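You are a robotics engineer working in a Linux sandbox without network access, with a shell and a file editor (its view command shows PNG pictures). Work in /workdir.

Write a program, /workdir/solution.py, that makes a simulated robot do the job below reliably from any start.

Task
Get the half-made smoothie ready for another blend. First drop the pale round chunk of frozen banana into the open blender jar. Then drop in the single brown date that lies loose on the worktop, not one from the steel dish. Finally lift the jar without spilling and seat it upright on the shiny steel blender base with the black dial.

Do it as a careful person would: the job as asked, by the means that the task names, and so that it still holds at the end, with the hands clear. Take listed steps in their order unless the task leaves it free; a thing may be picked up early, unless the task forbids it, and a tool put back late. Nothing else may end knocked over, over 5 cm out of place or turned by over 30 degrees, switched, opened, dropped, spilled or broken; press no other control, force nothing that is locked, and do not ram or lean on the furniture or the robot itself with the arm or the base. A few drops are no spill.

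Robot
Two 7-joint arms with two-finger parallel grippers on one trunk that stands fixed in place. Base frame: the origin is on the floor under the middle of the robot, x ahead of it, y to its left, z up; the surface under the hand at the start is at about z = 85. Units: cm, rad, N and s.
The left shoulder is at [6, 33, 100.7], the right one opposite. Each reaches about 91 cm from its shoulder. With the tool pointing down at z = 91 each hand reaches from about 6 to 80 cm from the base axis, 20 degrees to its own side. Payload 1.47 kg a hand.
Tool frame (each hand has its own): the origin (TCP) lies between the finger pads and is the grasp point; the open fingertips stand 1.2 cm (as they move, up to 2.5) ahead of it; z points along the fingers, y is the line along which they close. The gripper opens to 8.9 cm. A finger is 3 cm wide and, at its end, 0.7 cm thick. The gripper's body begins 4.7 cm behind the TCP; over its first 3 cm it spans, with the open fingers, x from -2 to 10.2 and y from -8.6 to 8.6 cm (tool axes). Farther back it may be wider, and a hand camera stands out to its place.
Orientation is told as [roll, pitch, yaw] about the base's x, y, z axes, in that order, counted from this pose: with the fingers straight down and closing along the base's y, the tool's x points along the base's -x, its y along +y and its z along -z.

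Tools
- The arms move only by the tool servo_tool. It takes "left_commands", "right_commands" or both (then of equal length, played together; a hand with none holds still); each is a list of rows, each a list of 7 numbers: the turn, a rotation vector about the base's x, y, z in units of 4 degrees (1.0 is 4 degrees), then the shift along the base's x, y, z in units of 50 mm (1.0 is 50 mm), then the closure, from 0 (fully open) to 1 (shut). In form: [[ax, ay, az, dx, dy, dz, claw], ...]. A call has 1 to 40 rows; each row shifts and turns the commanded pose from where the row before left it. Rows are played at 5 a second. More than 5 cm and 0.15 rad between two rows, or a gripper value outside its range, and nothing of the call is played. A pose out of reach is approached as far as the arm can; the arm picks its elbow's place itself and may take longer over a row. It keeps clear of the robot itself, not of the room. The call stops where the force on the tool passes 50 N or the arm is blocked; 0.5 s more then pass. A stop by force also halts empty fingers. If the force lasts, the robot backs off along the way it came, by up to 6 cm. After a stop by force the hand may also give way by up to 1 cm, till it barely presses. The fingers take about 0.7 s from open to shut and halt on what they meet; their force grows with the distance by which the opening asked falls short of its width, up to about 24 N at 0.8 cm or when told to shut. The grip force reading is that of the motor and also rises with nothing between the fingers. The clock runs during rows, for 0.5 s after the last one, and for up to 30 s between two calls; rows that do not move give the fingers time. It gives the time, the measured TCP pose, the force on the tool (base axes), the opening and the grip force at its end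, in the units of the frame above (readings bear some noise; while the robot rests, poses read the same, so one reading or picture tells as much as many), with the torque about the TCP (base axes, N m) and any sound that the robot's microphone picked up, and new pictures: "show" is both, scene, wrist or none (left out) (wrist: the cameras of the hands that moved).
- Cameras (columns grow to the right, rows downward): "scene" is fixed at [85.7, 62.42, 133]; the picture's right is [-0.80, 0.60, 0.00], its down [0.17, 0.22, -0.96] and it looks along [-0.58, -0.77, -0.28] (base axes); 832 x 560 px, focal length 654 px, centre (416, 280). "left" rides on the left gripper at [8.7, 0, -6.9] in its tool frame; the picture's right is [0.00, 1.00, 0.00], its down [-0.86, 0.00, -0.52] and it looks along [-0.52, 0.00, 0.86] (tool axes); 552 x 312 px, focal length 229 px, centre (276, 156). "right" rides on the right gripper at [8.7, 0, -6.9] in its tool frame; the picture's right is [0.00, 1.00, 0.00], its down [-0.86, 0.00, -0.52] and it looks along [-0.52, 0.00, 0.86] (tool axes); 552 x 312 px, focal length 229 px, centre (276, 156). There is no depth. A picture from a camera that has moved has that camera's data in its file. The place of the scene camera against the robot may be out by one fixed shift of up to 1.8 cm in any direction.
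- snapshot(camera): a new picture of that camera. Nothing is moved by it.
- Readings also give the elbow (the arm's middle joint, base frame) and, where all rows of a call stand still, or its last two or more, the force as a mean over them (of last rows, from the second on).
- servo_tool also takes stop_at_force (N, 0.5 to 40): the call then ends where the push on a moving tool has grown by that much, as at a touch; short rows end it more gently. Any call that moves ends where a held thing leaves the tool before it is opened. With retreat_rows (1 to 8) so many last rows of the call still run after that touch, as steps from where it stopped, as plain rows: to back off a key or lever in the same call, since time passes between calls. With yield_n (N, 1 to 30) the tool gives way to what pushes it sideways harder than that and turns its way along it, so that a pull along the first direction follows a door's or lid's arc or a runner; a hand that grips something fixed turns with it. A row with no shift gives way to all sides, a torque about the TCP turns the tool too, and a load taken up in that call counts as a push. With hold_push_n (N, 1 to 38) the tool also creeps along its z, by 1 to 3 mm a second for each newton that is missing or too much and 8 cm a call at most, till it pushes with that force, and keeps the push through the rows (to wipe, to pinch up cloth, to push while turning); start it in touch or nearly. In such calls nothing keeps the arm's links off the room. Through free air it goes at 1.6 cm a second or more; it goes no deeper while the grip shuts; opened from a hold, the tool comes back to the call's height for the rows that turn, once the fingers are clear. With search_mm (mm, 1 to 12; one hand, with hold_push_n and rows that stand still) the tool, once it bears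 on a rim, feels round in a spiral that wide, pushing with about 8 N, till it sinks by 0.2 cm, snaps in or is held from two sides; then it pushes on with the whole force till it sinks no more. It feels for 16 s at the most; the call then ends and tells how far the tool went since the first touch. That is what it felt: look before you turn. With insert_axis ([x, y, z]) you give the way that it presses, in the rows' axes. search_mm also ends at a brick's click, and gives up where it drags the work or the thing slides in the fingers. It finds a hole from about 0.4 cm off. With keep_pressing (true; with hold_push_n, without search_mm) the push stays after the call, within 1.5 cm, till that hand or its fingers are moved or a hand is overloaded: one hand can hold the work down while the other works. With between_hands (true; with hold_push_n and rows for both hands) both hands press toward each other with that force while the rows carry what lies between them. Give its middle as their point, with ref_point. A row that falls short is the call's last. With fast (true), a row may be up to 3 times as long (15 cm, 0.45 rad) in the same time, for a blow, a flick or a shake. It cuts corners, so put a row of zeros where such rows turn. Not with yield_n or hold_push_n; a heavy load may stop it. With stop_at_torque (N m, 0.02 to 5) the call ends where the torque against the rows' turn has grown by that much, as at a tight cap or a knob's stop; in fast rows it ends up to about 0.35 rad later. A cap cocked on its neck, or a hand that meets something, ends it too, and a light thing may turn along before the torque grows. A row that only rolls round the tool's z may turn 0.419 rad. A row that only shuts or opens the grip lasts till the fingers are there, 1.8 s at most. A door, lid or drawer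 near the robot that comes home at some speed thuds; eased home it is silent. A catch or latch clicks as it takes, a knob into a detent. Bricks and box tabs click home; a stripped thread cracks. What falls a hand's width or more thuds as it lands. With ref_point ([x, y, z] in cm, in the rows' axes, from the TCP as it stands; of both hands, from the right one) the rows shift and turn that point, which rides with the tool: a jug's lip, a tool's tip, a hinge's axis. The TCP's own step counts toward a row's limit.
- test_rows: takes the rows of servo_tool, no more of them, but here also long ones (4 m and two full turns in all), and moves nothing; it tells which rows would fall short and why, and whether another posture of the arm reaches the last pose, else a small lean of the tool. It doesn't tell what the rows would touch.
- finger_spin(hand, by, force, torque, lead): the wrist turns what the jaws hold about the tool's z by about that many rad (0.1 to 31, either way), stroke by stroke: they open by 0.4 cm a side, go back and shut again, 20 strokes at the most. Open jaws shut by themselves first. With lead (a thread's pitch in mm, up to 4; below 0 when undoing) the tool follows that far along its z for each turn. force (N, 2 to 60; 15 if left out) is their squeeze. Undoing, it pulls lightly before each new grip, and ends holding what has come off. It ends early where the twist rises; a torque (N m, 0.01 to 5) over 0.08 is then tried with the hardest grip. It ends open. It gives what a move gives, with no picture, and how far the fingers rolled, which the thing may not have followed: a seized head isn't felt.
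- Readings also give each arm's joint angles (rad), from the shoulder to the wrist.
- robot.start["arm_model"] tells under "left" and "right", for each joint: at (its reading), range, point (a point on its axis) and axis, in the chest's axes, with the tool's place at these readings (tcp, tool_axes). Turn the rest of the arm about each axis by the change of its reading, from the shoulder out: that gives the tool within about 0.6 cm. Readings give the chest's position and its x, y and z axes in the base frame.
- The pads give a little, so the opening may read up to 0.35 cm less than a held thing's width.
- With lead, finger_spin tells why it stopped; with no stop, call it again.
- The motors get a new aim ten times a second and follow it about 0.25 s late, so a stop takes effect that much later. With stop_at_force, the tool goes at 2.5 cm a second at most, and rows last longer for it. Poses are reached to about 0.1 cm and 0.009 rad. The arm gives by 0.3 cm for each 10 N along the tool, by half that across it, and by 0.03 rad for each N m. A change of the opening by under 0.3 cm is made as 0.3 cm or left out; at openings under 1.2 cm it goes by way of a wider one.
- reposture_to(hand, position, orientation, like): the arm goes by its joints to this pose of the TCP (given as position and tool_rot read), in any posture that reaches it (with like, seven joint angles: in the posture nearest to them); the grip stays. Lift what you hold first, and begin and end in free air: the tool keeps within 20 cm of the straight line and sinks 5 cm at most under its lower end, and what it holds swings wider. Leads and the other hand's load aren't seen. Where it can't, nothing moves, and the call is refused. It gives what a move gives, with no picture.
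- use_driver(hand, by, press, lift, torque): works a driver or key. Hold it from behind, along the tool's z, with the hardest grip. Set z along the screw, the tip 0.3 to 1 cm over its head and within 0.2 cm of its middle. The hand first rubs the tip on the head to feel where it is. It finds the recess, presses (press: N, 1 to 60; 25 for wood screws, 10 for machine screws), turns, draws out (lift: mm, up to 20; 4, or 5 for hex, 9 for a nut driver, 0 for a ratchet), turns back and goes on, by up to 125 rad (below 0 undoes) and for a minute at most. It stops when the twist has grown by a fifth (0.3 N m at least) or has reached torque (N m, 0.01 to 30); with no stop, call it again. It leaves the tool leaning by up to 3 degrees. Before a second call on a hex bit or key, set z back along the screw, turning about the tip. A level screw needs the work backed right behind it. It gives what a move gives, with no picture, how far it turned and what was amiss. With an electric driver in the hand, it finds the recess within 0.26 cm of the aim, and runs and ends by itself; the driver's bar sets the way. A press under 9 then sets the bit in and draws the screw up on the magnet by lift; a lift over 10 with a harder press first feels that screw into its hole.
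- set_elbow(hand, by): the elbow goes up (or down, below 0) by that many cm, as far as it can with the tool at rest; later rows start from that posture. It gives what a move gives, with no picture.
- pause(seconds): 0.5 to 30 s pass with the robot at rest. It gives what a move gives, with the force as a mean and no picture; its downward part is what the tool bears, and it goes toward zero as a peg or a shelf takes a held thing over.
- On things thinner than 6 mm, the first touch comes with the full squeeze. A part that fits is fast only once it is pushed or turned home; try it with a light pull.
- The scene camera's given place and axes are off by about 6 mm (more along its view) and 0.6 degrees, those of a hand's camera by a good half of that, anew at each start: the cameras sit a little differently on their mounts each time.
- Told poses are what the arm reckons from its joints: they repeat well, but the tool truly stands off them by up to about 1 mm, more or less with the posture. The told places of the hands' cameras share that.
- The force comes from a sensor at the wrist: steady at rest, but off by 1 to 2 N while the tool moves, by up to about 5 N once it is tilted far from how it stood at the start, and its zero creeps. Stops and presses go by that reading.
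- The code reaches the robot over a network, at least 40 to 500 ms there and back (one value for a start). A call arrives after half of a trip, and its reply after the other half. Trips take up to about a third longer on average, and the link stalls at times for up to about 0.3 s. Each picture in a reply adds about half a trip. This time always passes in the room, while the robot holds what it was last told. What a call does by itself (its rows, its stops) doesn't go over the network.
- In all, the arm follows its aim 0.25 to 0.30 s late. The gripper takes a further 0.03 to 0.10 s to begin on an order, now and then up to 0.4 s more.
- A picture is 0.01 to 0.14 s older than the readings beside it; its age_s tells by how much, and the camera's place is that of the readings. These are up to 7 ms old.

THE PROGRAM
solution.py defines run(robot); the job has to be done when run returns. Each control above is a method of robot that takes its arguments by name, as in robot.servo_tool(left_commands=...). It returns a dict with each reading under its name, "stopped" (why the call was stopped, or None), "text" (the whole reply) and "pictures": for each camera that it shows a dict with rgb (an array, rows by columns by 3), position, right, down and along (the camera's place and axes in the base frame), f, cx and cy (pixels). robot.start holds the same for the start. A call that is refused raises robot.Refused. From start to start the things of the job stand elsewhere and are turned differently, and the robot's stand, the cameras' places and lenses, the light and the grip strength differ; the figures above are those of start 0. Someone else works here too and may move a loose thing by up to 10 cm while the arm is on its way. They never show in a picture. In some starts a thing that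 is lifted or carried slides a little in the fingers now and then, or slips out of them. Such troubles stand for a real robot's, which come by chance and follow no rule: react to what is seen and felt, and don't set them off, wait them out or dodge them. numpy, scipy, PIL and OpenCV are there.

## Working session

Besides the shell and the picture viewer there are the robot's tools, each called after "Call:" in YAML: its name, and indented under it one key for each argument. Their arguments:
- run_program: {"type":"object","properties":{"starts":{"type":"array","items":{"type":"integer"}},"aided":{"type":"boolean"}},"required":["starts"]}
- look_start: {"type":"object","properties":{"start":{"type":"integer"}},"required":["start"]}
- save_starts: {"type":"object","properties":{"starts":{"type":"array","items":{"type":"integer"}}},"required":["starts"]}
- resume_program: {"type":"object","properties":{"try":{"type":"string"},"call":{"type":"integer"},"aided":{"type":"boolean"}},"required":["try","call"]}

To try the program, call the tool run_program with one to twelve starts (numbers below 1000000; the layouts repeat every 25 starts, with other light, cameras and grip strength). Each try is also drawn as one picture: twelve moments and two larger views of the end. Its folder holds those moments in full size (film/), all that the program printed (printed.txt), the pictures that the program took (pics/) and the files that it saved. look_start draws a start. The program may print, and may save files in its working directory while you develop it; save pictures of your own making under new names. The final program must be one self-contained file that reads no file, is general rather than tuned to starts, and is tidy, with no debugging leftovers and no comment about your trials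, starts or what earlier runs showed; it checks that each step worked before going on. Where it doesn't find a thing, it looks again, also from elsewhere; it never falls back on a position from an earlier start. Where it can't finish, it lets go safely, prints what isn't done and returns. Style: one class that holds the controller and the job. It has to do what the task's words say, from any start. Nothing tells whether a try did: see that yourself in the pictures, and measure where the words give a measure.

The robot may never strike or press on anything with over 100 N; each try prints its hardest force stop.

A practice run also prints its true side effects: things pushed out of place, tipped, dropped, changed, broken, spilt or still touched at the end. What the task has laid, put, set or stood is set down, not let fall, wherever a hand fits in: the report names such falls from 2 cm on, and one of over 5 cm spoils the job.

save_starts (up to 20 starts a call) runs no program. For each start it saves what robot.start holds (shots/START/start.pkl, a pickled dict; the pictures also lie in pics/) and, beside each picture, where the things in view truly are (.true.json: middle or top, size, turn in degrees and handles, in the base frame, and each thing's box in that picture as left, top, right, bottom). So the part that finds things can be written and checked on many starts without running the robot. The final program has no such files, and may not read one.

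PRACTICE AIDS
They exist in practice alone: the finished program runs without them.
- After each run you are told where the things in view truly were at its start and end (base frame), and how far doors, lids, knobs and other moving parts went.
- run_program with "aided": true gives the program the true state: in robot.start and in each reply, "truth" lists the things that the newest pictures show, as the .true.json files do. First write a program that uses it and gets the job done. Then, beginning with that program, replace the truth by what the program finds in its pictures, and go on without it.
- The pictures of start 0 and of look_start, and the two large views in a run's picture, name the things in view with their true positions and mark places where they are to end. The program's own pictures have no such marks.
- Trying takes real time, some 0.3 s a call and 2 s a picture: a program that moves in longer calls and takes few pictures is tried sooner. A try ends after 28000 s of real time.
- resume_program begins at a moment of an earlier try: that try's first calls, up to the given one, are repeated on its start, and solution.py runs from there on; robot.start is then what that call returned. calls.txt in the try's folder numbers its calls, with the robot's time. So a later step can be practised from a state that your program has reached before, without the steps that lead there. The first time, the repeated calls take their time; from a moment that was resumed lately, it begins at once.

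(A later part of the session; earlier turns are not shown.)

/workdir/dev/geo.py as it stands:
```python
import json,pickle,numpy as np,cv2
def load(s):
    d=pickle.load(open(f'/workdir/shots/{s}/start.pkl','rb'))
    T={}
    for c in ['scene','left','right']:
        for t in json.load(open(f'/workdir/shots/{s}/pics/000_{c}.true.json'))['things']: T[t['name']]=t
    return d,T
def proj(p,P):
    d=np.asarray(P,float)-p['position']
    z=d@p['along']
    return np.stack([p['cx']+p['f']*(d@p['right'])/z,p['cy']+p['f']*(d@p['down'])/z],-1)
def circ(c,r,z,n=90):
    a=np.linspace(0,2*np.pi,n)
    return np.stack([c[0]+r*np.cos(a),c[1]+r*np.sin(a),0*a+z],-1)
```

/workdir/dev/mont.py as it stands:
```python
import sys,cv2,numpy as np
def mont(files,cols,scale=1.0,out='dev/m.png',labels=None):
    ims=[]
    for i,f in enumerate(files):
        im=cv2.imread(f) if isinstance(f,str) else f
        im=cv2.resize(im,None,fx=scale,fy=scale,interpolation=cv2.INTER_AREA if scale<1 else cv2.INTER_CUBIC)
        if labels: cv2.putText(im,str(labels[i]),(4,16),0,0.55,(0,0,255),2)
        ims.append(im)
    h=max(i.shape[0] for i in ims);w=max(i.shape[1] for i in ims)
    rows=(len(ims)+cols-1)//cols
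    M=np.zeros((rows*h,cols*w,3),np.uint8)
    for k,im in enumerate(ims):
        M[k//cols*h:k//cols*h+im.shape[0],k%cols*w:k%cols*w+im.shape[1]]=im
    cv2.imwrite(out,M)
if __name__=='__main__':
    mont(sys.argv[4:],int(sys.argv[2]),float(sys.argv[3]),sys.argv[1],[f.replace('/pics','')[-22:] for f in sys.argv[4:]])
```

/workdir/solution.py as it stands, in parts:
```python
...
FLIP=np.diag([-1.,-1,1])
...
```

Call:
run_program:
  starts: [0]
  aided: true

```text
start 0: the program ran to its end; ended at 88 s after 45 calls; force stops 0; side effects: none; picture: runs/004_start0/film.png
truly, at the start (base frame, cm): frozen banana chunk middle [34.3, 20.9, 86.2], turned 88.0 degrees; blender jar middle [47.2, 12.4, 94.4], turned 128.0 degrees; pitted date middle [51.4, -16.6, 85.8], turned -65.0 degrees; blender seat top [68.8, 11.9, 97.4], turned -90.0 degrees
truly, at the end (base frame, cm): frozen banana chunk middle [34.3, 20.9, 86.2], turned 88.0 degrees; blender jar middle [68.7, 11.8, 106.8], turned 131.0 degrees; pitted date middle [51.4, -16.6, 85.8], turned -65.0 degrees; blender seat top [68.7, 11.9, 97.4], turned -90.0 degrees; blender drive coupling middle [68.7, 11.9, 96.8], turned to 0.0 degrees (shut 0.0, open 360.0); blender base middle [68.7, 11.9, 91.9], turned -90.0 degrees; plastic milk jug middle [66.1, 40.5, 92.5], turned 120.0 degrees; blender cord middle [69.8, -43.2, 86.3]; microwave power dial middle [82.3, -50.1, 103.4], turned to 180.0 degrees (shut 0.0, open 180.0); tall glass middle [83.0, 40.5, 91.8], turned -90.0 degrees
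truly, parts that move: microwave power dial turns from 0 (shut) to 180 (open) degrees: 180 at the start, 180 to 180 on the way, 180 at the end; blender drive coupling turns from 0 (shut) to 360 (open) degrees: 0 at the start, 0 to 0 on the way, 0 at the end; blender speed dial turns from 0 (shut) to 100 (open) degrees: 0 at the start, 0 to 0 on the way, 0 at the end; food processor dial turns from 0 (shut) to 60 (open) degrees: 0 at the start, 0 to 0 on the way, 0 at the end
56, 0.09, 0.07] w 0.68 23.9 
t 72.5 left [68.29, 17.41, 115.55] [0.188, 0.517, -3.049] F [0.4, 0.1, -3.5] T [0.19, 0.0, 0.07] w 0.68 24.1 stopped in row 8 (left hand): the force on the tool changed by as much as was asked; the commanded pose now lies on the row's line, as far along as the tool got
   jar [68.7, 11.1, 108.2] tilt 0 yaw 131.0 [98.8, 117.6]
t 73.8 left [68.31, 17.46, 116.17] [0.169, 0.515, -3.059] F [-0.4, -0.1, -6.6] T [0.46, 0.03, 0.01] w 0.68 23.4 
offset (0, 0)
t 75.0 left [68.31, 18.06, 116.48] [0.183, 0.519, -3.052] F [-0.2, -0.2, -6.7] T [0.48, 0.02, 0.03] w 0.68 23.9 
t 78.9 left [68.35, 18.11, 114.16] [0.19, 0.518, -3.049] F [0.4, 0.0, -4.1] T [0.41, 0.1, 0.03] w 0.68 23.4 stopped in row 14 (left hand): the force on the tool changed by as much as was asked; the commanded pose now lies on the row's line, as far along as the tool got
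   jar [68.8, 11.8, 106.8] tilt 0 yaw 131.0 [97.4, 116.2]
t 80.4 left [68.35, 18.15, 116.16] [0.171, 0.515, -3.049] F [-0.2, -0.5, -7.6] T [0.54, -0.02, 0.07] w 0.68 23.8 
t 84.2 left [68.34, 18.01, 114.19] [0.183, 0.517, -3.054] F [0.1, 0.3, -4.1] T [0.38, 0.08, 0.06] w 0.68 23.6 stopped in row 12 (left hand): the force on the tool changed by as much as was asked; the commanded pose now lies on the row's line, as far along as the tool got
   jar [68.7, 11.7, 106.8] tilt 0 yaw 131.0 [97.4, 116.2]
t 86.3 left [68.31, 17.9, 114.2] [0.182, 0.518, -3.056] F [-0.4, -0.5, 0.3] T [0.07, -0.04, 0.06] w 4.43 0.0 
   jar [68.7, 11.8, 106.8] tilt 0 yaw 131.0 [97.4, 116.2]
t 88.0 left [63.29, 19.12, 122.65] [0.176, 0.517, -3.056] F [0.2, -0.7, -0.3] T [0.07, 0.01, 0.06] w 4.43 0.1 
time: 88.0
left_position: [63.29, 19.12, 122.65]
left_tool_rot: [0.176, 0.517, -3.056]
left_force: [0.2, -0.7, -0.3]
left_wrist_torque: [0.07, 0.01, 0.06]
left_gripper_width: 4.43
left_gripper_force: 0.1
left_joint angles: [0.859, 0.033, -0.644, 1.477, 0.045, 1.096, 0.25]
left_elbow: [11.8, 31.1, 129.81]
right_position: [45.03, -35.05, 117.98]
right_tool_rot: [-0.002, 0.002, -0.351]
right_force: [0.1, -0.3, -0.1]
right_wrist_torque: [0.03, 0.0, 0.0]
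right_gripper_width: 8.87
right_gripper_force: 0.1
right_joint angles: [0.712, -0.286, -0.602, 1.658, -0.164, 1.723, -2.688]
right_elbow: [4.79, -37.9, 129.98]
left joints allow a turn about the tool's z of: [3.316, -2.793]
chest position: [0.02, -0.02, 100.69]
chest axes: [[1.0, 0.0, -0.0001], [0.0, 1.0, 0.0001], [0.0001, -0.0001, 1.0]]
   jar [68.7, 11.8, 106.8] tilt 0 yaw 131.0 [97.4, 116.2]
```

```bash
cd /workdir; r=runs/004_start0; grep -E "^\{|offset|jar \[|stopped in" $r/printed.txt | cut -c1-330 | sed 's/stopped in.*/STOP/' | cut -c1-260; ls $r/pics | grep png | tr '\n' ' '; python3 dev/mont.py dev/m.png 3 1.1 $(ls $r/pics/*_left.png | sed -n '2,11p') $r/pics/001_right.png $(ls $r/pics/*_left.png | tail -3 | head -1)
```

```text
{'stopped': None, 'text': 'every row is in reach', 'every row is in reach': '', 'truth': [{'name': 'frozen banana chunk', 'centre': [34.3, 20.9, 86.2], 'size': [3.2, 3.1, 2.4], 'yaw': 88.0, 'tilt': 0, 'foot_top_z': [85.0, 87.4]}, {'name': 'blender jar', 'centr
   jar [47.2, 12.4, 94.4] tilt 0 yaw 128.0 [85.0, 103.8]
   jar [47.6, 12.6, 94.4] tilt 0 yaw 131.0 [85.0, 103.8]
   jar [47.7, 12.8, 111.3] tilt 1 yaw 132.0 [101.7, 120.9]
   jar [68.8, 11.8, 109.9] tilt 0 yaw 131.0 [100.5, 119.3]
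{'name': 'frozen banana chunk', 'centre': [34.3, 20.9, 86.2], 'size': [3.2, 3.1, 2.4], 'yaw': 88.0, 'tilt': 0, 'foot_top_z': [85.0, 87.4]}
{'name': 'blender jar', 'centre': [68.8, 11.8, 109.9], 'size': [14.0, 14.0, 18.8], 'yaw': 131.0, 'tilt': 0, 'foot_top_z': [100.5, 119.3]}
{'name': 'pitted date', 'centre': [51.4, -16.6, 85.8], 'size': [2.0, 3.6, 1.6], 'yaw': -65.0, 'tilt': 0, 'foot_top_z': [85.0, 86.6]}
{'name': 'blender seat', 'top': [68.8, 11.9, 97.4], 'size': [9.8, 9.8], 'yaw': -90.0}
{'name': 'blender cord', 'centre': [69.8, -43.2, 86.3], 'corners': [[70.2, 3.1, 86.1], [70.2, 3.1, 86.1], [68.0, -79.7, 97.6], [68.0, -79.7, 97.6]], 'top_z': 99.0}
{'name': 'microwave power dial', 'centre': [82.3, -50.1, 103.4], 'handles': [[82.3, -50.1, 103.4]], 'moves': 'turns', 'axis': [1.0, 0.0, 0.0], 'pivot': [83.7, -50.1, 103.4], 'now': 180.0, 'shut_open': [0.0, 180.0]}
{'name': 'tall glass', 'centre': [64.0, 53.0, 91.8], 'size': [7.8, 7.6, 13.5], 'yaw': -90.0, 'tilt': 0, 'foot_top_z': [85.0, 98.5]}
{'name': 'plastic milk jug', 'centre': [66.1, 40.5, 92.5], 'size': [16.2, 10.3, 15.0], 'yaw': 120.0, 'tilt': 0, 'foot_top_z': [85.0, 100.0], 'handles': [[62.5, 46.8, 94.0]]}
{'name': 'spoon', 'centre': [67.0, 63.0, 85.9], 'size': [18.9, 3.9, 1.8], 'yaw': 4.0, 'tilt': 0, 'foot_top_z': [85.0, 86.8], 'handles': [[64.4, 62.8, 85.8]]}
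{'name': 'blender drive coupling', 'centre': [68.8, 11.9, 96.8], 'moves': 'turns', 'axis': [0.0, 0.0, 1.0], 'pivot': [68.8, 11.9, 96.3], 'now': 0.0, 'shut_open': [0.0, 360.0]}
{'name': 'blender base', 'centre': [68.8, 11.9, 91.9], 'size': [15.3, 15.3, 13.8], 'yaw': -90.0, 'tilt': 0, 'foot_top_z': [85.0, 98.8]}
{'name': 'blender speed dial', 'centre': [61.7, 7.1, 89.0], 'handles': [[61.3, 6.8, 89.0]], 'moves': 'turns', 'axis': [0.83, 0.56, 0.0], 'pivot': [62.3, 7.5, 89.0], 'now': 0.0, 'shut_open': [0.0, 100.0]}
{'name': 'food processor dial', 'centre': [99.0, 7.1, 92.3], 'handles': [[98.4, 7.0, 92.5]], 'moves': 'turns', 'axis': [0.94, 0.18, -0.28], 'pivot': [99.6, 7.2, 92.1], 'now': 0.0, 'shut_open': [0.0, 60.0]}
offset (0, 0)
t 33.7 left [68.41, 18.11, 114.18] [0.187, 0.515, -3.049] F [0.0, -0.4, -3.7] T [0.45, 0.08, 0.03] w 0.68 24.2 STOP
   jar [68.8, 11.8, 106.8] tilt 0 yaw 131.0 [97.4, 116.2]
offset (0.2, 0)
t 38.8 left [68.46, 18.15, 115.53] [0.188, 0.522, -3.049] F [-0.3, 0.0, -4.7] T [0.33, -0.13, 0.05] w 0.68 23.8 STOP
   jar [68.9, 11.9, 108.1] tilt 0 yaw 131.0 [98.7, 117.6]
offset (0.4, 0)
t 44.0 left [68.66, 18.15, 115.52] [0.187, 0.522, -3.052] F [0.2, 0.1, -3.9] T [0.27, -0.04, 0.04] w 0.68 23.9 STOP
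   jar [69.1, 11.9, 108.1] tilt 0 yaw 131.0 [98.7, 117.6]
offset (0.6, 0)
t 48.8 left [68.89, 18.1, 115.52] [0.188, 0.519, -3.051] F [-0.6, -0.2, -4.2] T [0.29, -0.11, 0.04] w 0.68 24.4 STOP
   jar [69.3, 11.8, 108.2] tilt 0 yaw 131.0 [98.7, 117.6]
offset (0.9, 0)
t 53.6 left [69.19, 18.07, 115.54] [0.188, 0.52, -3.04] F [0.1, -0.5, -3.5] T [0.36, -0.12, 0.02] w 0.68 23.8 STOP
   jar [69.7, 11.8, 108.2] tilt 0 yaw 132.0 [98.7, 117.6]
offset (0, 0.3)
t 58.1 left [68.32, 18.43, 115.55] [0.183, 0.515, -3.054] F [-0.3, -0.5, -4.2] T [0.41, 0.09, 0.02] w 0.68 23.7 STOP
   jar [68.7, 12.2, 108.1] tilt 0 yaw 131.0 [98.7, 117.6]
offset (0, 0.6)
t 62.7 left [68.29, 18.69, 115.61] [0.183, 0.525, -3.047] F [0.3, -0.3, -3.7] T [0.55, 0.07, 0.06] w 0.68 23.8 STOP
   jar [68.8, 12.4, 108.2] tilt 1 yaw 131.0 [98.7, 117.7]
offset (0, -0.3)
t 67.3 left [68.3, 17.87, 115.52] [0.192, 0.522, -3.043] F [0.7, 1.1, -2.8] T [0.42, 0.06, 0.04] w 0.68 23.3 STOP
   jar [68.8, 11.6, 108.2] tilt 0 yaw 131.0 [98.7, 117.6]
offset (0, -0.6)
t 72.5 left [68.29, 17.41, 115.55] [0.188, 0.517, -3.049] F [0.4, 0.1, -3.5] T [0.19, 0.0, 0.07] w 0.68 24.1 STOP
   jar [68.7, 11.1, 108.2] tilt 0 yaw 131.0 [98.8, 117.6]
offset (0, 0)
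t 78.9 left [68.35, 18.11, 114.16] [0.19, 0.518, -3.049] F [0.4, 0.0, -4.1] T [0.41, 0.1, 0.03] w 0.68 23.4 STOP
   jar [68.8, 11.8, 106.8] tilt 0 yaw 131.0 [97.4, 116.2]
t 84.2 left [68.34, 18.01, 114.19] [0.183, 0.517, -3.054] F [0.1, 0.3, -4.1] T [0.38, 0.08, 0.06] w 0.68 23.6 STOP
   jar [68.7, 11.7, 106.8] tilt 0 yaw 131.0 [97.4, 116.2]
   jar [68.7, 11.8, 106.8] tilt 0 yaw 131.0 [97.4, 116.2]
   jar [68.7, 11.8, 106.8] tilt 0 yaw 131.0 [97.4, 116.2]
000_left.png 000_right.png 000_scene.png 001_right.png 002_left.png 004_left.png 005_left.png 005_scene.png 007_left.png 007_scene.png 008_left.png 008_scene.png 009_left.png 009_scene.png 010_left.png 010_scene.png 011_left.png 011_scene.png 012_left.png 012_scene.png 013_left.png 013_scene.png 015_left.png 019_left.png 023_left.png 027_left.png 030_left.png 034_left.png 038_left.png 042_left.png 046_left.png 049_left.png 052_left.png 054_left.png 054_scene.png 055_left.png 055_scene.png 
```

View /workdir/dev/m.png

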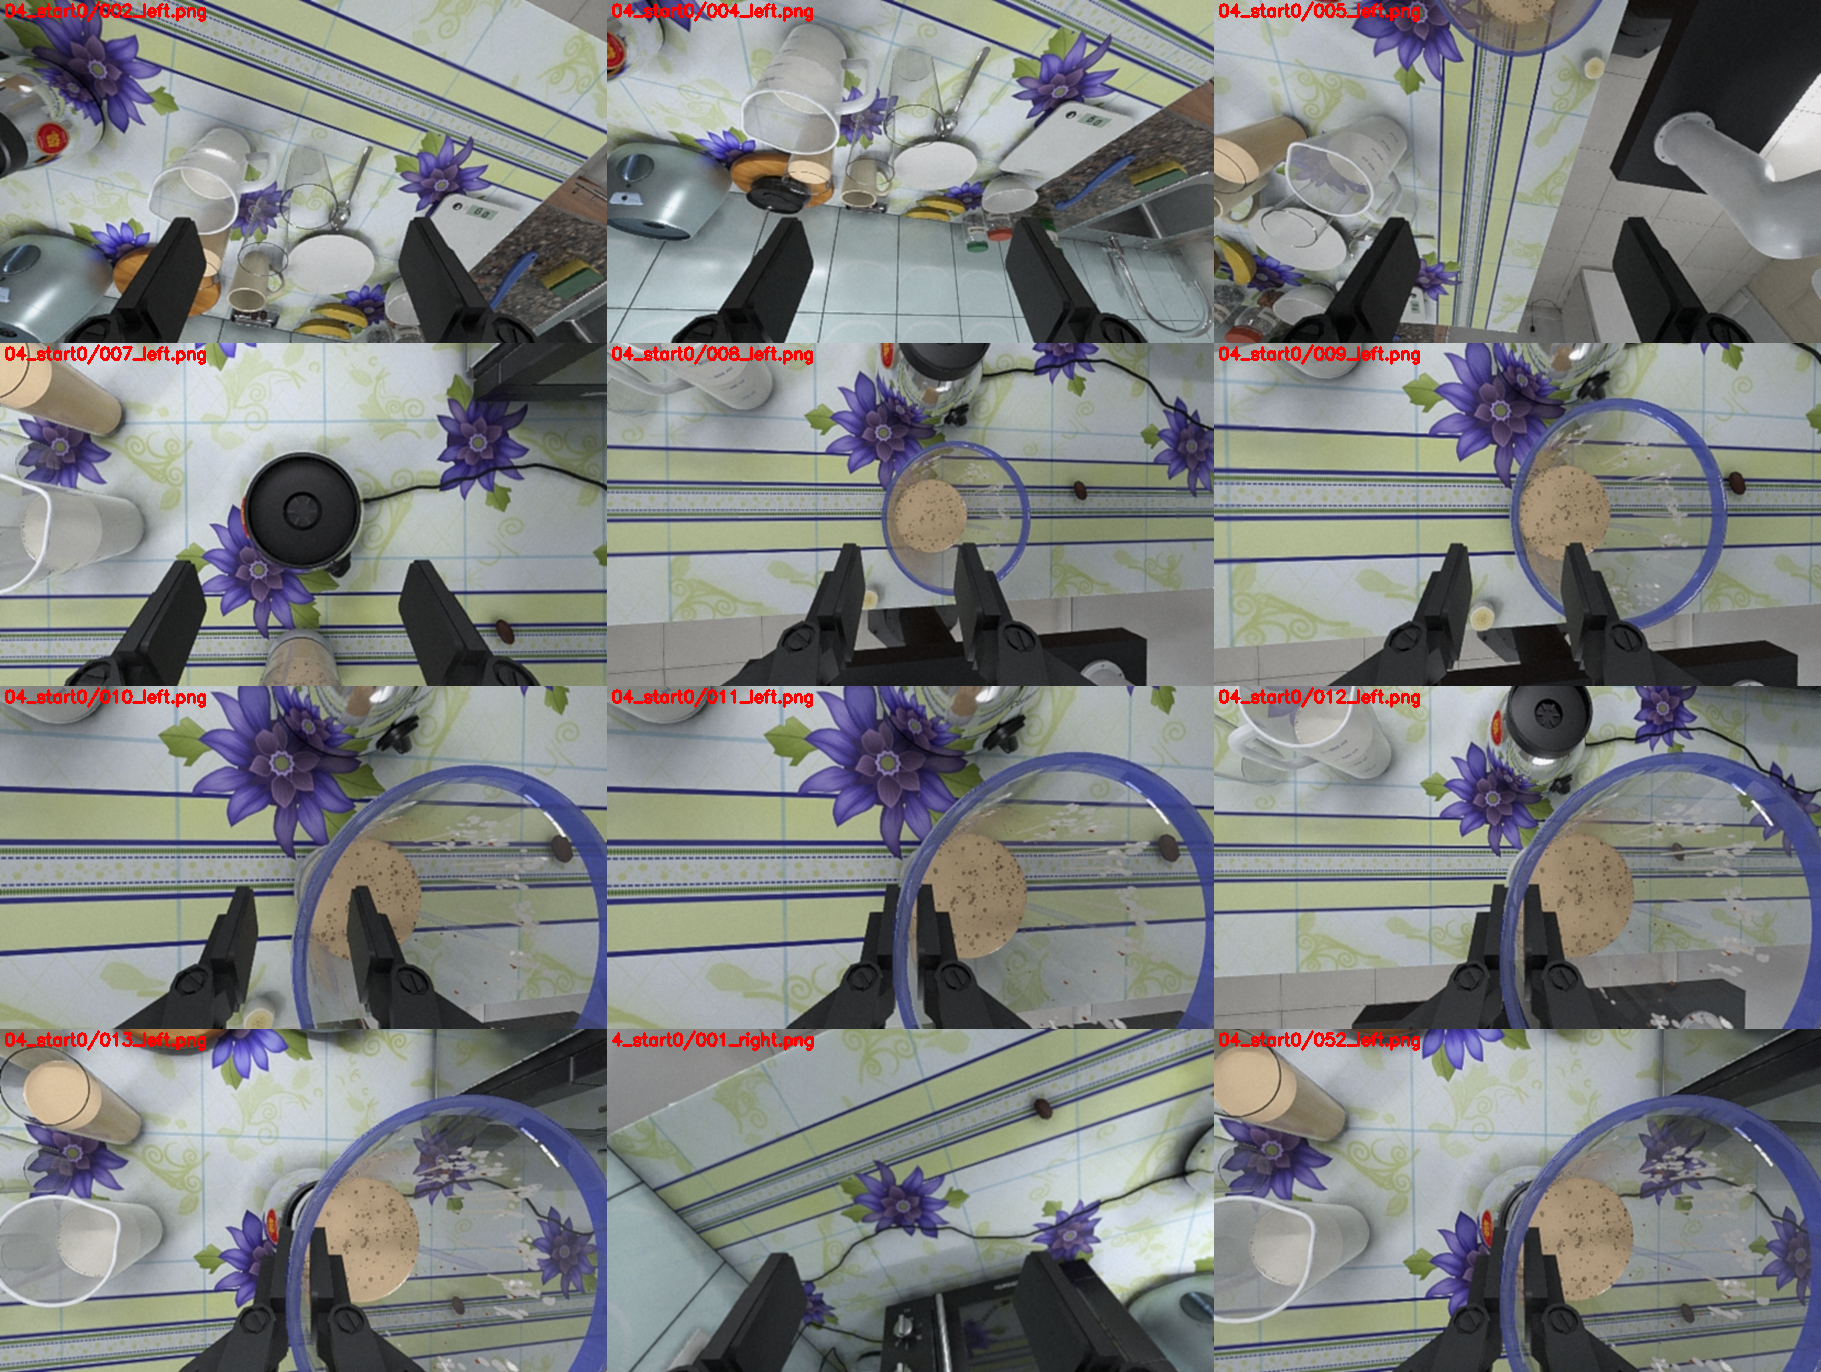

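```bash
cd /workdir/dev; cat > a.py <<'E'
from geo import *
from mont import mont
ims=[]
for s,h,ax in [(18,'left',0),(3,'right',1),(0,'left',1)]:
    d,T=load(s);p=d['pictures']['scene'];c=np.array(d[h+'_position'])
    u=proj(p,c+[0,0,8]).astype(int)
    im=cv2.copyMakeBorder(p['rgb'][:,:,::-1],150,150,150,150,0)
    crop=im[u[1]+150-110:u[1]+150+100,u[0]+150-110:u[0]+150+110]
    crop=cv2.resize(crop,None,fx=2.6,fy=2.6,interpolation=cv2.INTER_CUBIC)
    e=np.eye(3)[ax]
    for i in range(-12,13,2):
        for k in range(-2,22,2):
            a=(proj(p,c+e*i+[0,0,k])-[u[0]-110,u[1]-110])*2.6
            cv2.circle(crop,tuple(a.astype(int)),3 if i%10==0 and k%10==0 else 1,(0,0,255),-1)
    ims.append(crop)
mont(ims,3,1,'/workdir/dev/m.png')
E
python3 a.py
```

```text
(no output)
```

View /workdir/dev/m.png

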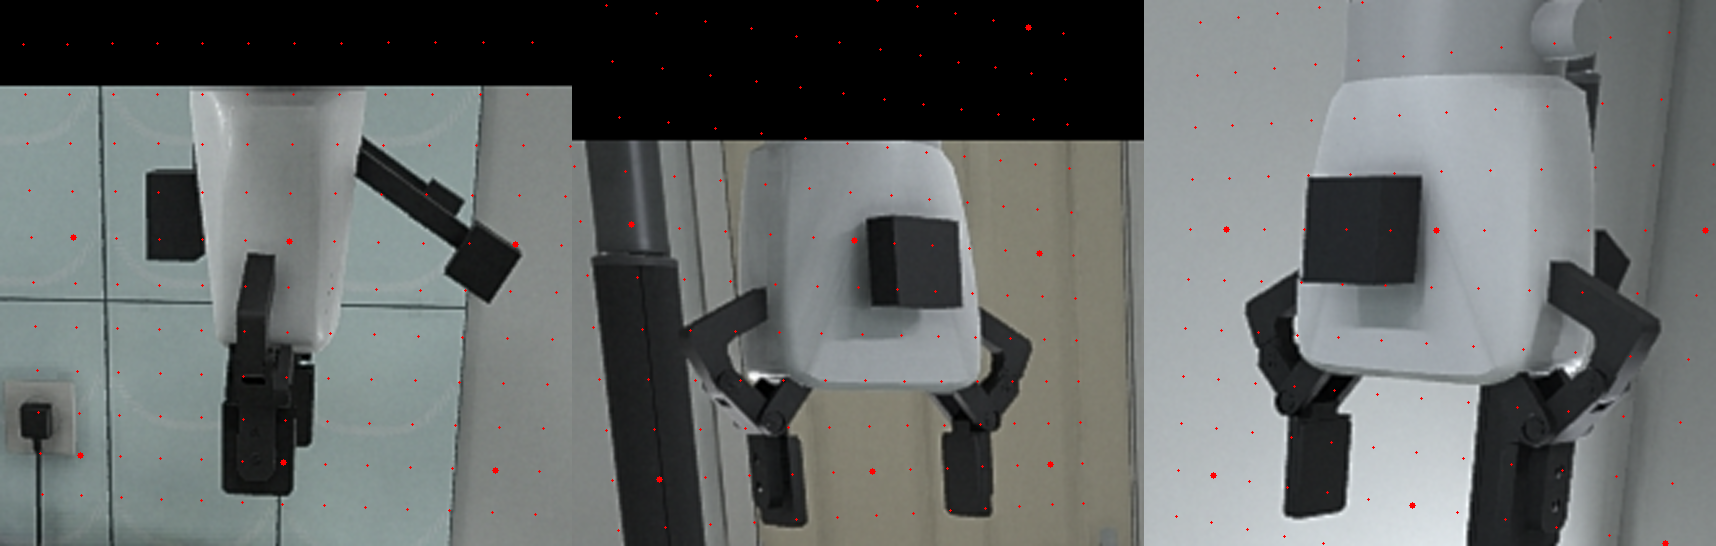

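Call:
save_starts:
  starts: [40,41,42,43,44,45,46,47,48,49,50,51,52,53,54,55,56,57,58,59]

```text
shots/40: start.pkl, pics/000_scene.true.json, pics/000_right.true.json, pics/000_left.true.json
shots/41: start.pkl, pics/000_scene.true.json, pics/000_right.true.json, pics/000_left.true.json
shots/42: start.pkl, pics/000_scene.true.json, pics/000_right.true.json, pics/000_left.true.json
shots/43: start.pkl, pics/000_scene.true.json, pics/000_right.true.json, pics/000_left.true.json
shots/44: start.pkl, pics/000_scene.true.json, pics/000_right.true.json, pics/000_left.true.json
shots/45: start.pkl, pics/000_scene.true.json, pics/000_right.true.json, pics/000_left.true.json
shots/46: start.pkl, pics/000_scene.true.json, pics/000_right.true.json, pics/000_left.true.json
shots/47: start.pkl, pics/000_scene.true.json, pics/000_right.true.json, pics/000_left.true.json
shots/48: start.pkl, pics/000_scene.true.json, pics/000_right.true.json, pics/000_left.true.json
shots/49: start.pkl, pics/000_scene.true.json, pics/000_right.true.json, pics/000_left.true.json
shots/50: start.pkl, pics/000_scene.true.json, pics/000_right.true.json, pics/000_left.true.json
shots/51: start.pkl, pics/000_scene.true.json, pics/000_right.true.json, pics/000_left.true.json
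shots/52: start.pkl, pics/000_scene.true.json, pics/000_right.true.json, pics/000_left.true.json
shots/53: start.pkl, pics/000_scene.true.json, pics/000_right.true.json, pics/000_left.true.json
shots/54: start.pkl, pics/000_scene.true.json, pics/000_right.true.json, pics/000_left.true.json
shots/55: start.pkl, pics/000_scene.true.json, pics/000_right.true.json, pics/000_left.true.json
shots/56: start.pkl, pics/000_scene.true.json, pics/000_right.true.json, pics/000_left.true.json
shots/57: start.pkl, pics/000_scene.true.json, pics/000_right.true.json, pics/000_left.true.json
shots/58: start.pkl, pics/000_scene.true.json, pics/000_right.true.json, pics/000_left.true.json
shots/59: start.pkl, pics/000_scene.true.json, pics/000_right.true.json, pics/000_left.true.json
```

Call:
save_starts:
  starts: [60,61,62,63,64,65,66,67,68,69,70,71,72,73,74,75,76,77,78,79]

```text
shots/60: start.pkl, pics/000_scene.true.json, pics/000_right.true.json, pics/000_left.true.json
shots/61: start.pkl, pics/000_scene.true.json, pics/000_right.true.json, pics/000_left.true.json
shots/62: start.pkl, pics/000_scene.true.json, pics/000_right.true.json, pics/000_left.true.json
shots/63: start.pkl, pics/000_scene.true.json, pics/000_right.true.json, pics/000_left.true.json
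shots/64: start.pkl, pics/000_scene.true.json, pics/000_right.true.json, pics/000_left.true.json
shots/65: start.pkl, pics/000_scene.true.json, pics/000_right.true.json, pics/000_left.true.json
shots/66: start.pkl, pics/000_scene.true.json, pics/000_right.true.json, pics/000_left.true.json
shots/67: start.pkl, pics/000_scene.true.json, pics/000_right.true.json, pics/000_left.true.json
shots/68: start.pkl, pics/000_scene.true.json, pics/000_right.true.json, pics/000_left.true.json
shots/69: start.pkl, pics/000_scene.true.json, pics/000_right.true.json, pics/000_left.true.json
shots/70: start.pkl, pics/000_scene.true.json, pics/000_right.true.json, pics/000_left.true.json
shots/71: start.pkl, pics/000_scene.true.json, pics/000_right.true.json, pics/000_left.true.json
shots/72: start.pkl, pics/000_scene.true.json, pics/000_right.true.json, pics/000_left.true.json
shots/73: start.pkl, pics/000_scene.true.json, pics/000_right.true.json, pics/000_left.true.json
shots/74: start.pkl, pics/000_scene.true.json, pics/000_right.true.json, pics/000_left.true.json
shots/75: start.pkl, pics/000_scene.true.json, pics/000_right.true.json, pics/000_left.true.json
shots/76: start.pkl, pics/000_scene.true.json, pics/000_right.true.json, pics/000_left.true.json
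shots/77: start.pkl, pics/000_scene.true.json, pics/000_right.true.json, pics/000_left.true.json
shots/78: start.pkl, pics/000_scene.true.json, pics/000_right.true.json, pics/000_left.true.json
shots/79: start.pkl, pics/000_scene.true.json, pics/000_right.true.json, pics/000_left.true.json
```

Call:
save_starts:
  starts: [80,81,82,83,84,85,86,87,88,89,90,91,92,93,94,95,96,97,98,99]

```text
shots/80: start.pkl, pics/000_scene.true.json, pics/000_right.true.json, pics/000_left.true.json
shots/81: start.pkl, pics/000_scene.true.json, pics/000_right.true.json, pics/000_left.true.json
shots/82: start.pkl, pics/000_scene.true.json, pics/000_right.true.json, pics/000_left.true.json
shots/83: start.pkl, pics/000_scene.true.json, pics/000_right.true.json, pics/000_left.true.json
shots/84: start.pkl, pics/000_scene.true.json, pics/000_right.true.json, pics/000_left.true.json
shots/85: start.pkl, pics/000_scene.true.json, pics/000_right.true.json, pics/000_left.true.json
shots/86: start.pkl, pics/000_scene.true.json, pics/000_right.true.json, pics/000_left.true.json
shots/87: start.pkl, pics/000_scene.true.json, pics/000_right.true.json, pics/000_left.true.json
shots/88: start.pkl, pics/000_scene.true.json, pics/000_right.true.json, pics/000_left.true.json
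shots/89: start.pkl, pics/000_scene.true.json, pics/000_right.true.json, pics/000_left.true.json
shots/90: start.pkl, pics/000_scene.true.json, pics/000_right.true.json, pics/000_left.true.json
shots/91: start.pkl, pics/000_scene.true.json, pics/000_right.true.json, pics/000_left.true.json
shots/92: start.pkl, pics/000_scene.true.json, pics/000_right.true.json, pics/000_left.true.json
shots/93: start.pkl, pics/000_scene.true.json, pics/000_right.true.json, pics/000_left.true.json
shots/94: start.pkl, pics/000_scene.true.json, pics/000_right.true.json, pics/000_left.true.json
shots/95: start.pkl, pics/000_scene.true.json, pics/000_right.true.json, pics/000_left.true.json
shots/96: start.pkl, pics/000_scene.true.json, pics/000_right.true.json, pics/000_left.true.json
shots/97: start.pkl, pics/000_scene.true.json, pics/000_right.true.json, pics/000_left.true.json
shots/98: start.pkl, pics/000_scene.true.json, pics/000_right.true.json, pics/000_left.true.json
shots/99: start.pkl, pics/000_scene.true.json, pics/000_right.true.json, pics/000_left.true.json
```

```bash
cd /workdir/dev; cat > a.py <<'E'
from geo import *
from mont import mont
ims=[]
for name,h in [('frozen banana chunk','left'),('pitted date','right')]:
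  for s in range(100):
    d,T=load(s);p=d['pictures'][h];c=np.array(T[name]['centre'])
    u=proj(p,c).astype(int)
    im=cv2.copyMakeBorder(p['rgb'][:,:,::-1],150,150,150,150,0)
    ims.append(im[u[1]+150-18:u[1]+150+18,u[0]+150-18:u[0]+150+18])
mont(ims,20,2.4,'/workdir/dev/m.png')
E
python3 a.py
```

```text
(no output)
```

View /workdir/dev/m.png

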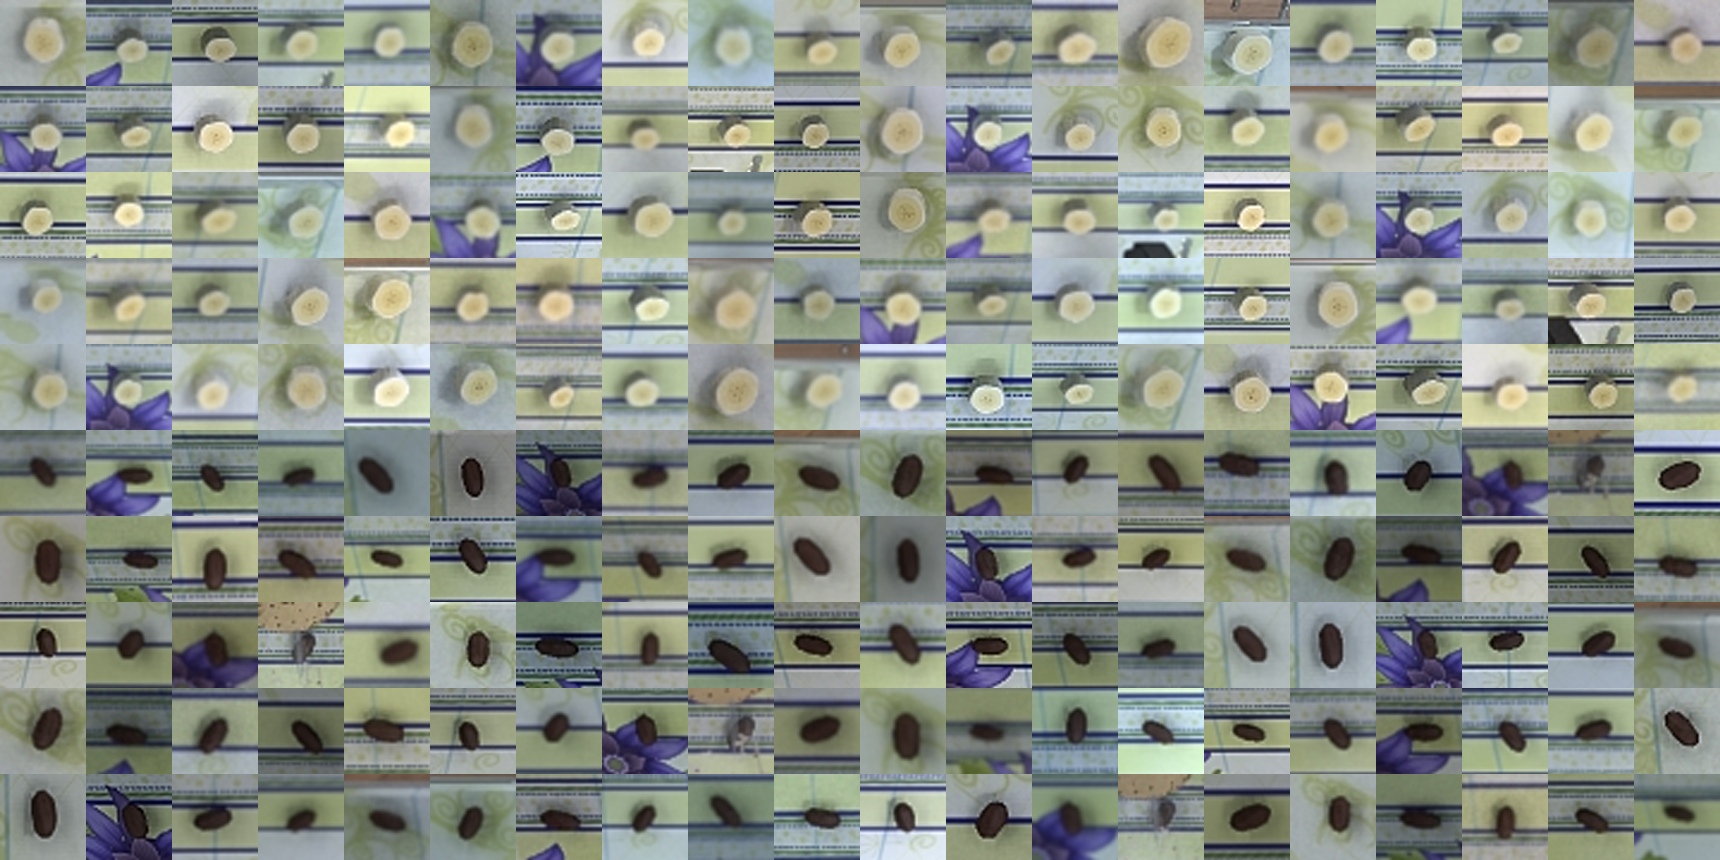

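```bash
cd /workdir; cat > dev/base.py <<'E'
import numpy as np, json, pickle
from scipy.spatial.transform import Rotation as Ro
np.set_printoptions(precision=2,suppress=True,linewidth=170)
R0=np.diag([-1.,1,-1]);FLIP=np.diag([-1.,-1,1])
def rot(ax,deg): return Ro.from_euler(ax,deg,degrees=True).as_matrix()
class B:
    def __init__(s,robot):
        s.r=robot;s.last=robot.start;s.claw={'left':0.,'right':0.};s.T={};s.upd(robot.start);s.aim={h:s.pose(h) for h in s.claw};s.quiet=False
    def upd(s,o):
        s.last=o
        for t in o.get('truth',[]) or []: s.T[t['name']]=t
        return o
    def pose(s,h):
        return np.array(s.last[h+'_position']),Ro.from_euler('xyz',s.last[h+'_tool_rot']).as_matrix()@R0
    def rows(s,goals,step,turn,claw={},hold=0):
        D={}
        for h,(p,R) in goals.items():
            p0,Ra=s.aim[h];D[h]=(Ro.from_matrix(R@Ra.T).as_rotvec(),np.array(p)-p0)
        n=max([1]+[int(np.ceil(max(np.linalg.norm(d)/step,np.linalg.norm(w)/turn))) for w,d in D.values()])
        s.claw.update(claw)
        return {h+'_commands':[list(map(float,np.r_[w/n/np.radians(4),d/n/5,s.claw[h]]))]*n+[[0,0,0,0,0,0,s.claw[h]]]*hold for h,(w,d) in D.items()}
    def move(s,goals,step=4,turn=0.12,claw={},hold=0,**kw):
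        o=s.upd(s.r.servo_tool(**s.rows(goals,step,turn,claw,hold),**kw));s.rep(goals)
        for h,g in goals.items(): s.aim[h]=(s.pose(h)[0],g[1]) if o['stopped'] or 'hold_push_n' in kw else (np.array(g[0],float),g[1])
        return o
    def grip(s,claw,n=4,**kw):
        s.claw.update(claw)
        o=s.upd(s.r.servo_tool(**{h+'_commands':[[0,0,0,0,0,0,c]]*n for h,c in claw.items()},**kw));s.rep(claw);return o
    def rep(s,hs,force=False):
        o=s.last
        if s.quiet and not force:return
        for h in hs: print('t',o['time'],h,o[h+'_position'],o[h+'_tool_rot'],'F',o[h+'_force'],'T',o[h+'_wrist_torque'],'w',o[h+'_gripper_width'],o[h+'_gripper_force'],'STOP' if o['stopped'] else '')
    def jar(s):
        t=s.T['blender jar'];print('   jar',t['centre'],'tilt',t['tilt'],'yaw',t['yaw'],t['foot_top_z'],'seat',s.T['blender seat']['top'])
def pinch(c,z,side,head,pitch,lean=9,r=6.3):
    Rz=rot('z',head)
    return np.r_[c[:2],z]+Rz@[-0.45,side*r,0],Rz@rot('x',-side*lean)@rot('y',-pitch)@R0
E
cat > dev/e3.py <<'E'
def run(robot):
    b=B(robot);b.quiet=True
    c=np.array(b.T['blender jar']['centre']);seat=np.array(b.T['blender seat']['top'])
    b.move({'right':(np.array([42,-35,118]),rot('z',-20)@R0)})
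    for w in [6,4.5,3.2,2]:
        b.move({'right':(np.array([42,-35,89]),rot('z',-20)@R0)},claw={'right':1-w/8.9},hold=4)
        b.move({'right':(np.array([42,-35,86]),rot('z',-20)@R0)},step=0.1,stop_at_force=3);b.rep(['right'],True)
    b.move({'right':(np.array([42,-35,118]),rot('z',-20)@R0)})
    b.move({'left':(np.array([45,25,120]),rot('z',100)@R0)})
    p,R=pinch(c,101.8,1,0,30);R=R@FLIP
    b.move({'left':(p+[-3,0,14],R)},claw={'left':0.5})
    b.move({'left':(p-R[:,2]*7,R)})
    b.move({'left':(p,R)});b.jar()
    b.grip({'left':1});b.jar()
    b.move({'left':(p+[0,0,17],R)},step=2);b.jar()
    off=p-c
    top=seat+off+[0,0,9.4]
    b.move({'left':(top+[0,0,3],R)},step=2);b.jar()
    for d in [(0.3,0),(0,0.35),(-0.4,-0.3),(0.5,-0.4)]:
        print('builtin offset',d)
        b.move({'left':(top+[d[0],d[1],2.2],R)},step=1)
        b.move({'left':(top+[d[0],d[1],-0.5],R)},step=0.2,stop_at_force=3);b.rep(['left'],True);b.jar()
        o=b.move({'left':b.aim['left']},hold=3,hold_push_n=4,search_mm=8,insert_axis=[0,0,-1]);print(o['stopped'],[l for l in o['text'].split('\n') if not l.startswith(('left_','right_','chest'))]);b.rep(['left'],True);b.jar()
        b.move({'left':(b.pose('left')[0]*[1,1,0]+[0,0,top[2]+2.2],R)},step=1)
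    foot=seat+[0,0,1.4]
    for tilt in [3,5]:
      for d in [(0.3,0),(-0.3,0),(0,0.3),(0,-0.3),(0.3,0.3),(-0.3,-0.4)]:
        print('tilt',tilt,'offset',d)
        def at(x,y,z,t):
            Q=rot('y',t);return {'left':(foot+[x+d[0],y+d[1],z]+Q@(top-seat),Q@R)}
        b.move(at(0,0,1.2,0),step=1)
        b.move(at(-0.6,0,1.2,tilt),step=1)
        b.move(at(-0.6,0,-1.0,tilt),step=0.15,stop_at_force=2.5);b.rep(['left'],True);b.jar()
        z=b.pose('left')[0][2]-at(0,0,0,tilt)['left'][0][2]
        b.move(at(0.45,0,z-0.15,tilt),step=0.1);b.rep(['left'],True);b.jar()
        b.move(at(0.45,0,z-0.45,0),step=0.1);b.rep(['left'],True);b.jar()
        b.move(at(0.2,0,-1.9,0),step=0.15,stop_at_force=4);b.rep(['left'],True);b.jar()
        b.move({'left':(b.pose('left')[0]*[1,1,0]+[0,0,top[2]+2.6],R)},step=1)
    b.move({'left':(p+[0,0,17],R)},step=2);b.move({'left':(p,R)},step=1);b.grip({'left':0.5})
E
cat dev/base.py dev/e3.py > solution.py
```

```text
(no output)
```

Call:
run_program:
  starts: [0]
  aided: true

```text
start 0: the program ran to its end; ended at 322 s after 120 calls; force stops 0; side effects: none; picture: runs/008_start0/film.png
truly, at the start (base frame, cm): frozen banana chunk middle [34.3, 20.9, 86.2], turned 88.0 degrees; blender jar middle [47.2, 12.4, 94.4], turned 128.0 degrees; pitted date middle [51.4, -16.6, 85.8], turned -65.0 degrees; blender seat top [68.8, 11.9, 97.4], turned -90.0 degrees
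truly, at the end (base frame, cm): frozen banana chunk middle [34.3, 20.9, 86.2], turned 88.0 degrees; blender jar middle [46.2, 12.2, 94.4], turned 117.0 degrees; pitted date middle [51.4, -16.6, 85.8], turned -65.0 degrees; blender seat top [68.8, 12.0, 97.4], turned -90.0 degrees; blender speed dial middle [61.7, 7.2, 89.0], turned to 0.0 degrees (shut 0.0, open 100.0); blender drive coupling middle [68.8, 12.0, 96.8], turned to 0.0 degrees (shut 0.0, open 360.0); blender base middle [68.8, 12.0, 91.9], turned -90.0 degrees; plastic milk jug middle [66.1, 40.5, 92.5], turned 120.0 degrees; tall glass middle [64.0, 53.0, 91.8], turned -90.0 degrees; blender cord middle [69.8, -43.2, 86.3]; tall glass middle [83.0, 40.5, 91.8], turned -90.0 degrees; tall glass middle [76.0, 50.0, 91.8], turned -90.0 degrees
truly, parts that move: microwave timer dial turns from 0 (shut) to 300 (open) degrees: 0 at the start, 0 to 0 on the way, 0 at the end; right cupboard door turns from 0 (shut) to 108 (open) degrees: 0 at the start, 0 to 0 on the way, 0 at the end; microwave door turns from 0 (shut) to 100 (open) degrees: 0 at the start, 0 to 0 on the way, 0 at the end; blender drive coupling turns from 0 (shut) to 360 (open) degrees: 0 at the start, 0 to 0 on the way, 0 at the end; blender speed dial turns from 0 (shut) to 100 (open) degrees: 0 at the start, 0 to 0 on the way, 0 at the end; pulse button slides from 0 (shut) to 3 (open) mm: -0 at the start, -0 to -0 on the way, -0 at the end; food processor dial turns from 0 (shut) to 60 (open) degrees: 0 at the start, 0 to 0 on the way, 0 at the end
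12.0, 108.2] tilt 3 yaw 121.0 [98.4, 118.0] seat [68.8, 12.0, 97.4]
tilt 5 offset (0, -0.3)
t 270.4 left [69.31, 17.83, 115.43] [0.223, 0.445, -3.115] F [-0.5, 0.5, -4.6] T [0.39, -0.09, 0.0] w 0.71 24.3 STOP
   jar [68.3, 11.3, 108.3] tilt 6 yaw 121.0 [98.0, 118.5] seat [68.8, 12.0, 97.4]
t 273.2 left [70.14, 18.03, 115.36] [0.23, 0.433, -3.121] F [-2.8, 1.6, -1.9] T [0.23, 0.31, -0.27] w 0.71 24.0 
   jar [69.0, 11.5, 108.3] tilt 7 yaw 120.0 [97.9, 118.6] seat [68.8, 12.0, 97.4]
t 277.0 left [68.83, 17.93, 115.29] [0.236, 0.531, -3.107] F [2.4, 0.7, 3.5] T [0.14, 0.09, 0.09] w 0.71 24.0 
   jar [68.4, 11.4, 108.1] tilt 3 yaw 121.0 [98.3, 117.9] seat [68.8, 12.0, 97.4]
t 278.8 left [68.81, 17.93, 115.27] [0.241, 0.527, -3.105] F [0.9, 0.1, -2.1] T [0.32, 0.06, 0.04] w 0.71 23.9 STOP
   jar [68.3, 11.3, 108.1] tilt 3 yaw 121.0 [98.3, 118.0] seat [68.8, 12.0, 97.4]
tilt 5 offset (0.3, 0.3)
t 286.0 left [69.62, 18.57, 115.19] [0.227, 0.447, -3.107] F [0.2, -0.4, -5.7] T [0.36, -0.16, 0.04] w 0.71 24.2 STOP
   jar [68.6, 12.0, 108.0] tilt 6 yaw 121.0 [97.8, 118.3] seat [68.8, 12.0, 97.4]
t 288.8 left [70.47, 18.51, 115.09] [0.225, 0.442, -3.112] F [-1.1, 1.6, -3.1] T [0.36, 0.03, -0.08] w 0.71 24.2 
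   jar [69.4, 12.0, 107.9] tilt 7 yaw 121.0 [97.6, 118.3] seat [68.8, 12.0, 97.4]
t 292.6 left [69.02, 18.51, 115.29] [0.23, 0.529, -3.103] F [2.1, 2.1, 4.2] T [0.25, 0.3, -0.01] w 0.71 23.4 
   jar [68.6, 12.0, 108.1] tilt 2 yaw 121.0 [98.3, 117.8] seat [68.8, 12.0, 97.4]
t 294.3 left [68.98, 18.43, 115.29] [0.232, 0.522, -3.103] F [-0.5, 0.1, -2.6] T [0.31, 0.16, 0.0] w 0.71 23.9 STOP
   jar [68.5, 11.9, 108.1] tilt 3 yaw 121.0 [98.3, 117.9] seat [68.8, 12.0, 97.4]
tilt 5 offset (-0.3, -0.4)
t 301.6 left [69.11, 17.72, 115.43] [0.223, 0.443, -3.112] F [-0.3, 0.3, -5.2] T [0.31, -0.16, 0.02] w 0.71 23.8 STOP
   jar [68.1, 11.2, 108.3] tilt 7 yaw 121.0 [98.0, 118.6] seat [68.8, 12.0, 97.4]
t 304.2 left [69.86, 17.86, 115.39] [0.228, 0.435, -3.115] F [-2.4, 1.1, -2.1] T [0.2, 0.19, -0.19] w 0.71 24.5 
   jar [68.7, 11.3, 108.3] tilt 7 yaw 120.0 [97.9, 118.6] seat [68.8, 12.0, 97.4]
t 307.9 left [68.42, 17.75, 115.31] [0.237, 0.529, -3.1] F [2.4, -0.5, 3.0] T [0.09, -0.04, 0.16] w 0.71 23.4 
   jar [68.1, 11.1, 108.2] tilt 3 yaw 121.0 [98.3, 118.0] seat [68.8, 12.0, 97.4]
t 309.7 left [68.39, 17.81, 115.3] [0.243, 0.525, -3.095] F [1.1, -0.6, -1.0] T [0.3, 0.02, 0.09] w 0.71 23.9 STOP
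   jar [68.0, 11.2, 108.2] tilt 3 yaw 121.0 [98.3, 118.0] seat [68.8, 12.0, 97.4]
```

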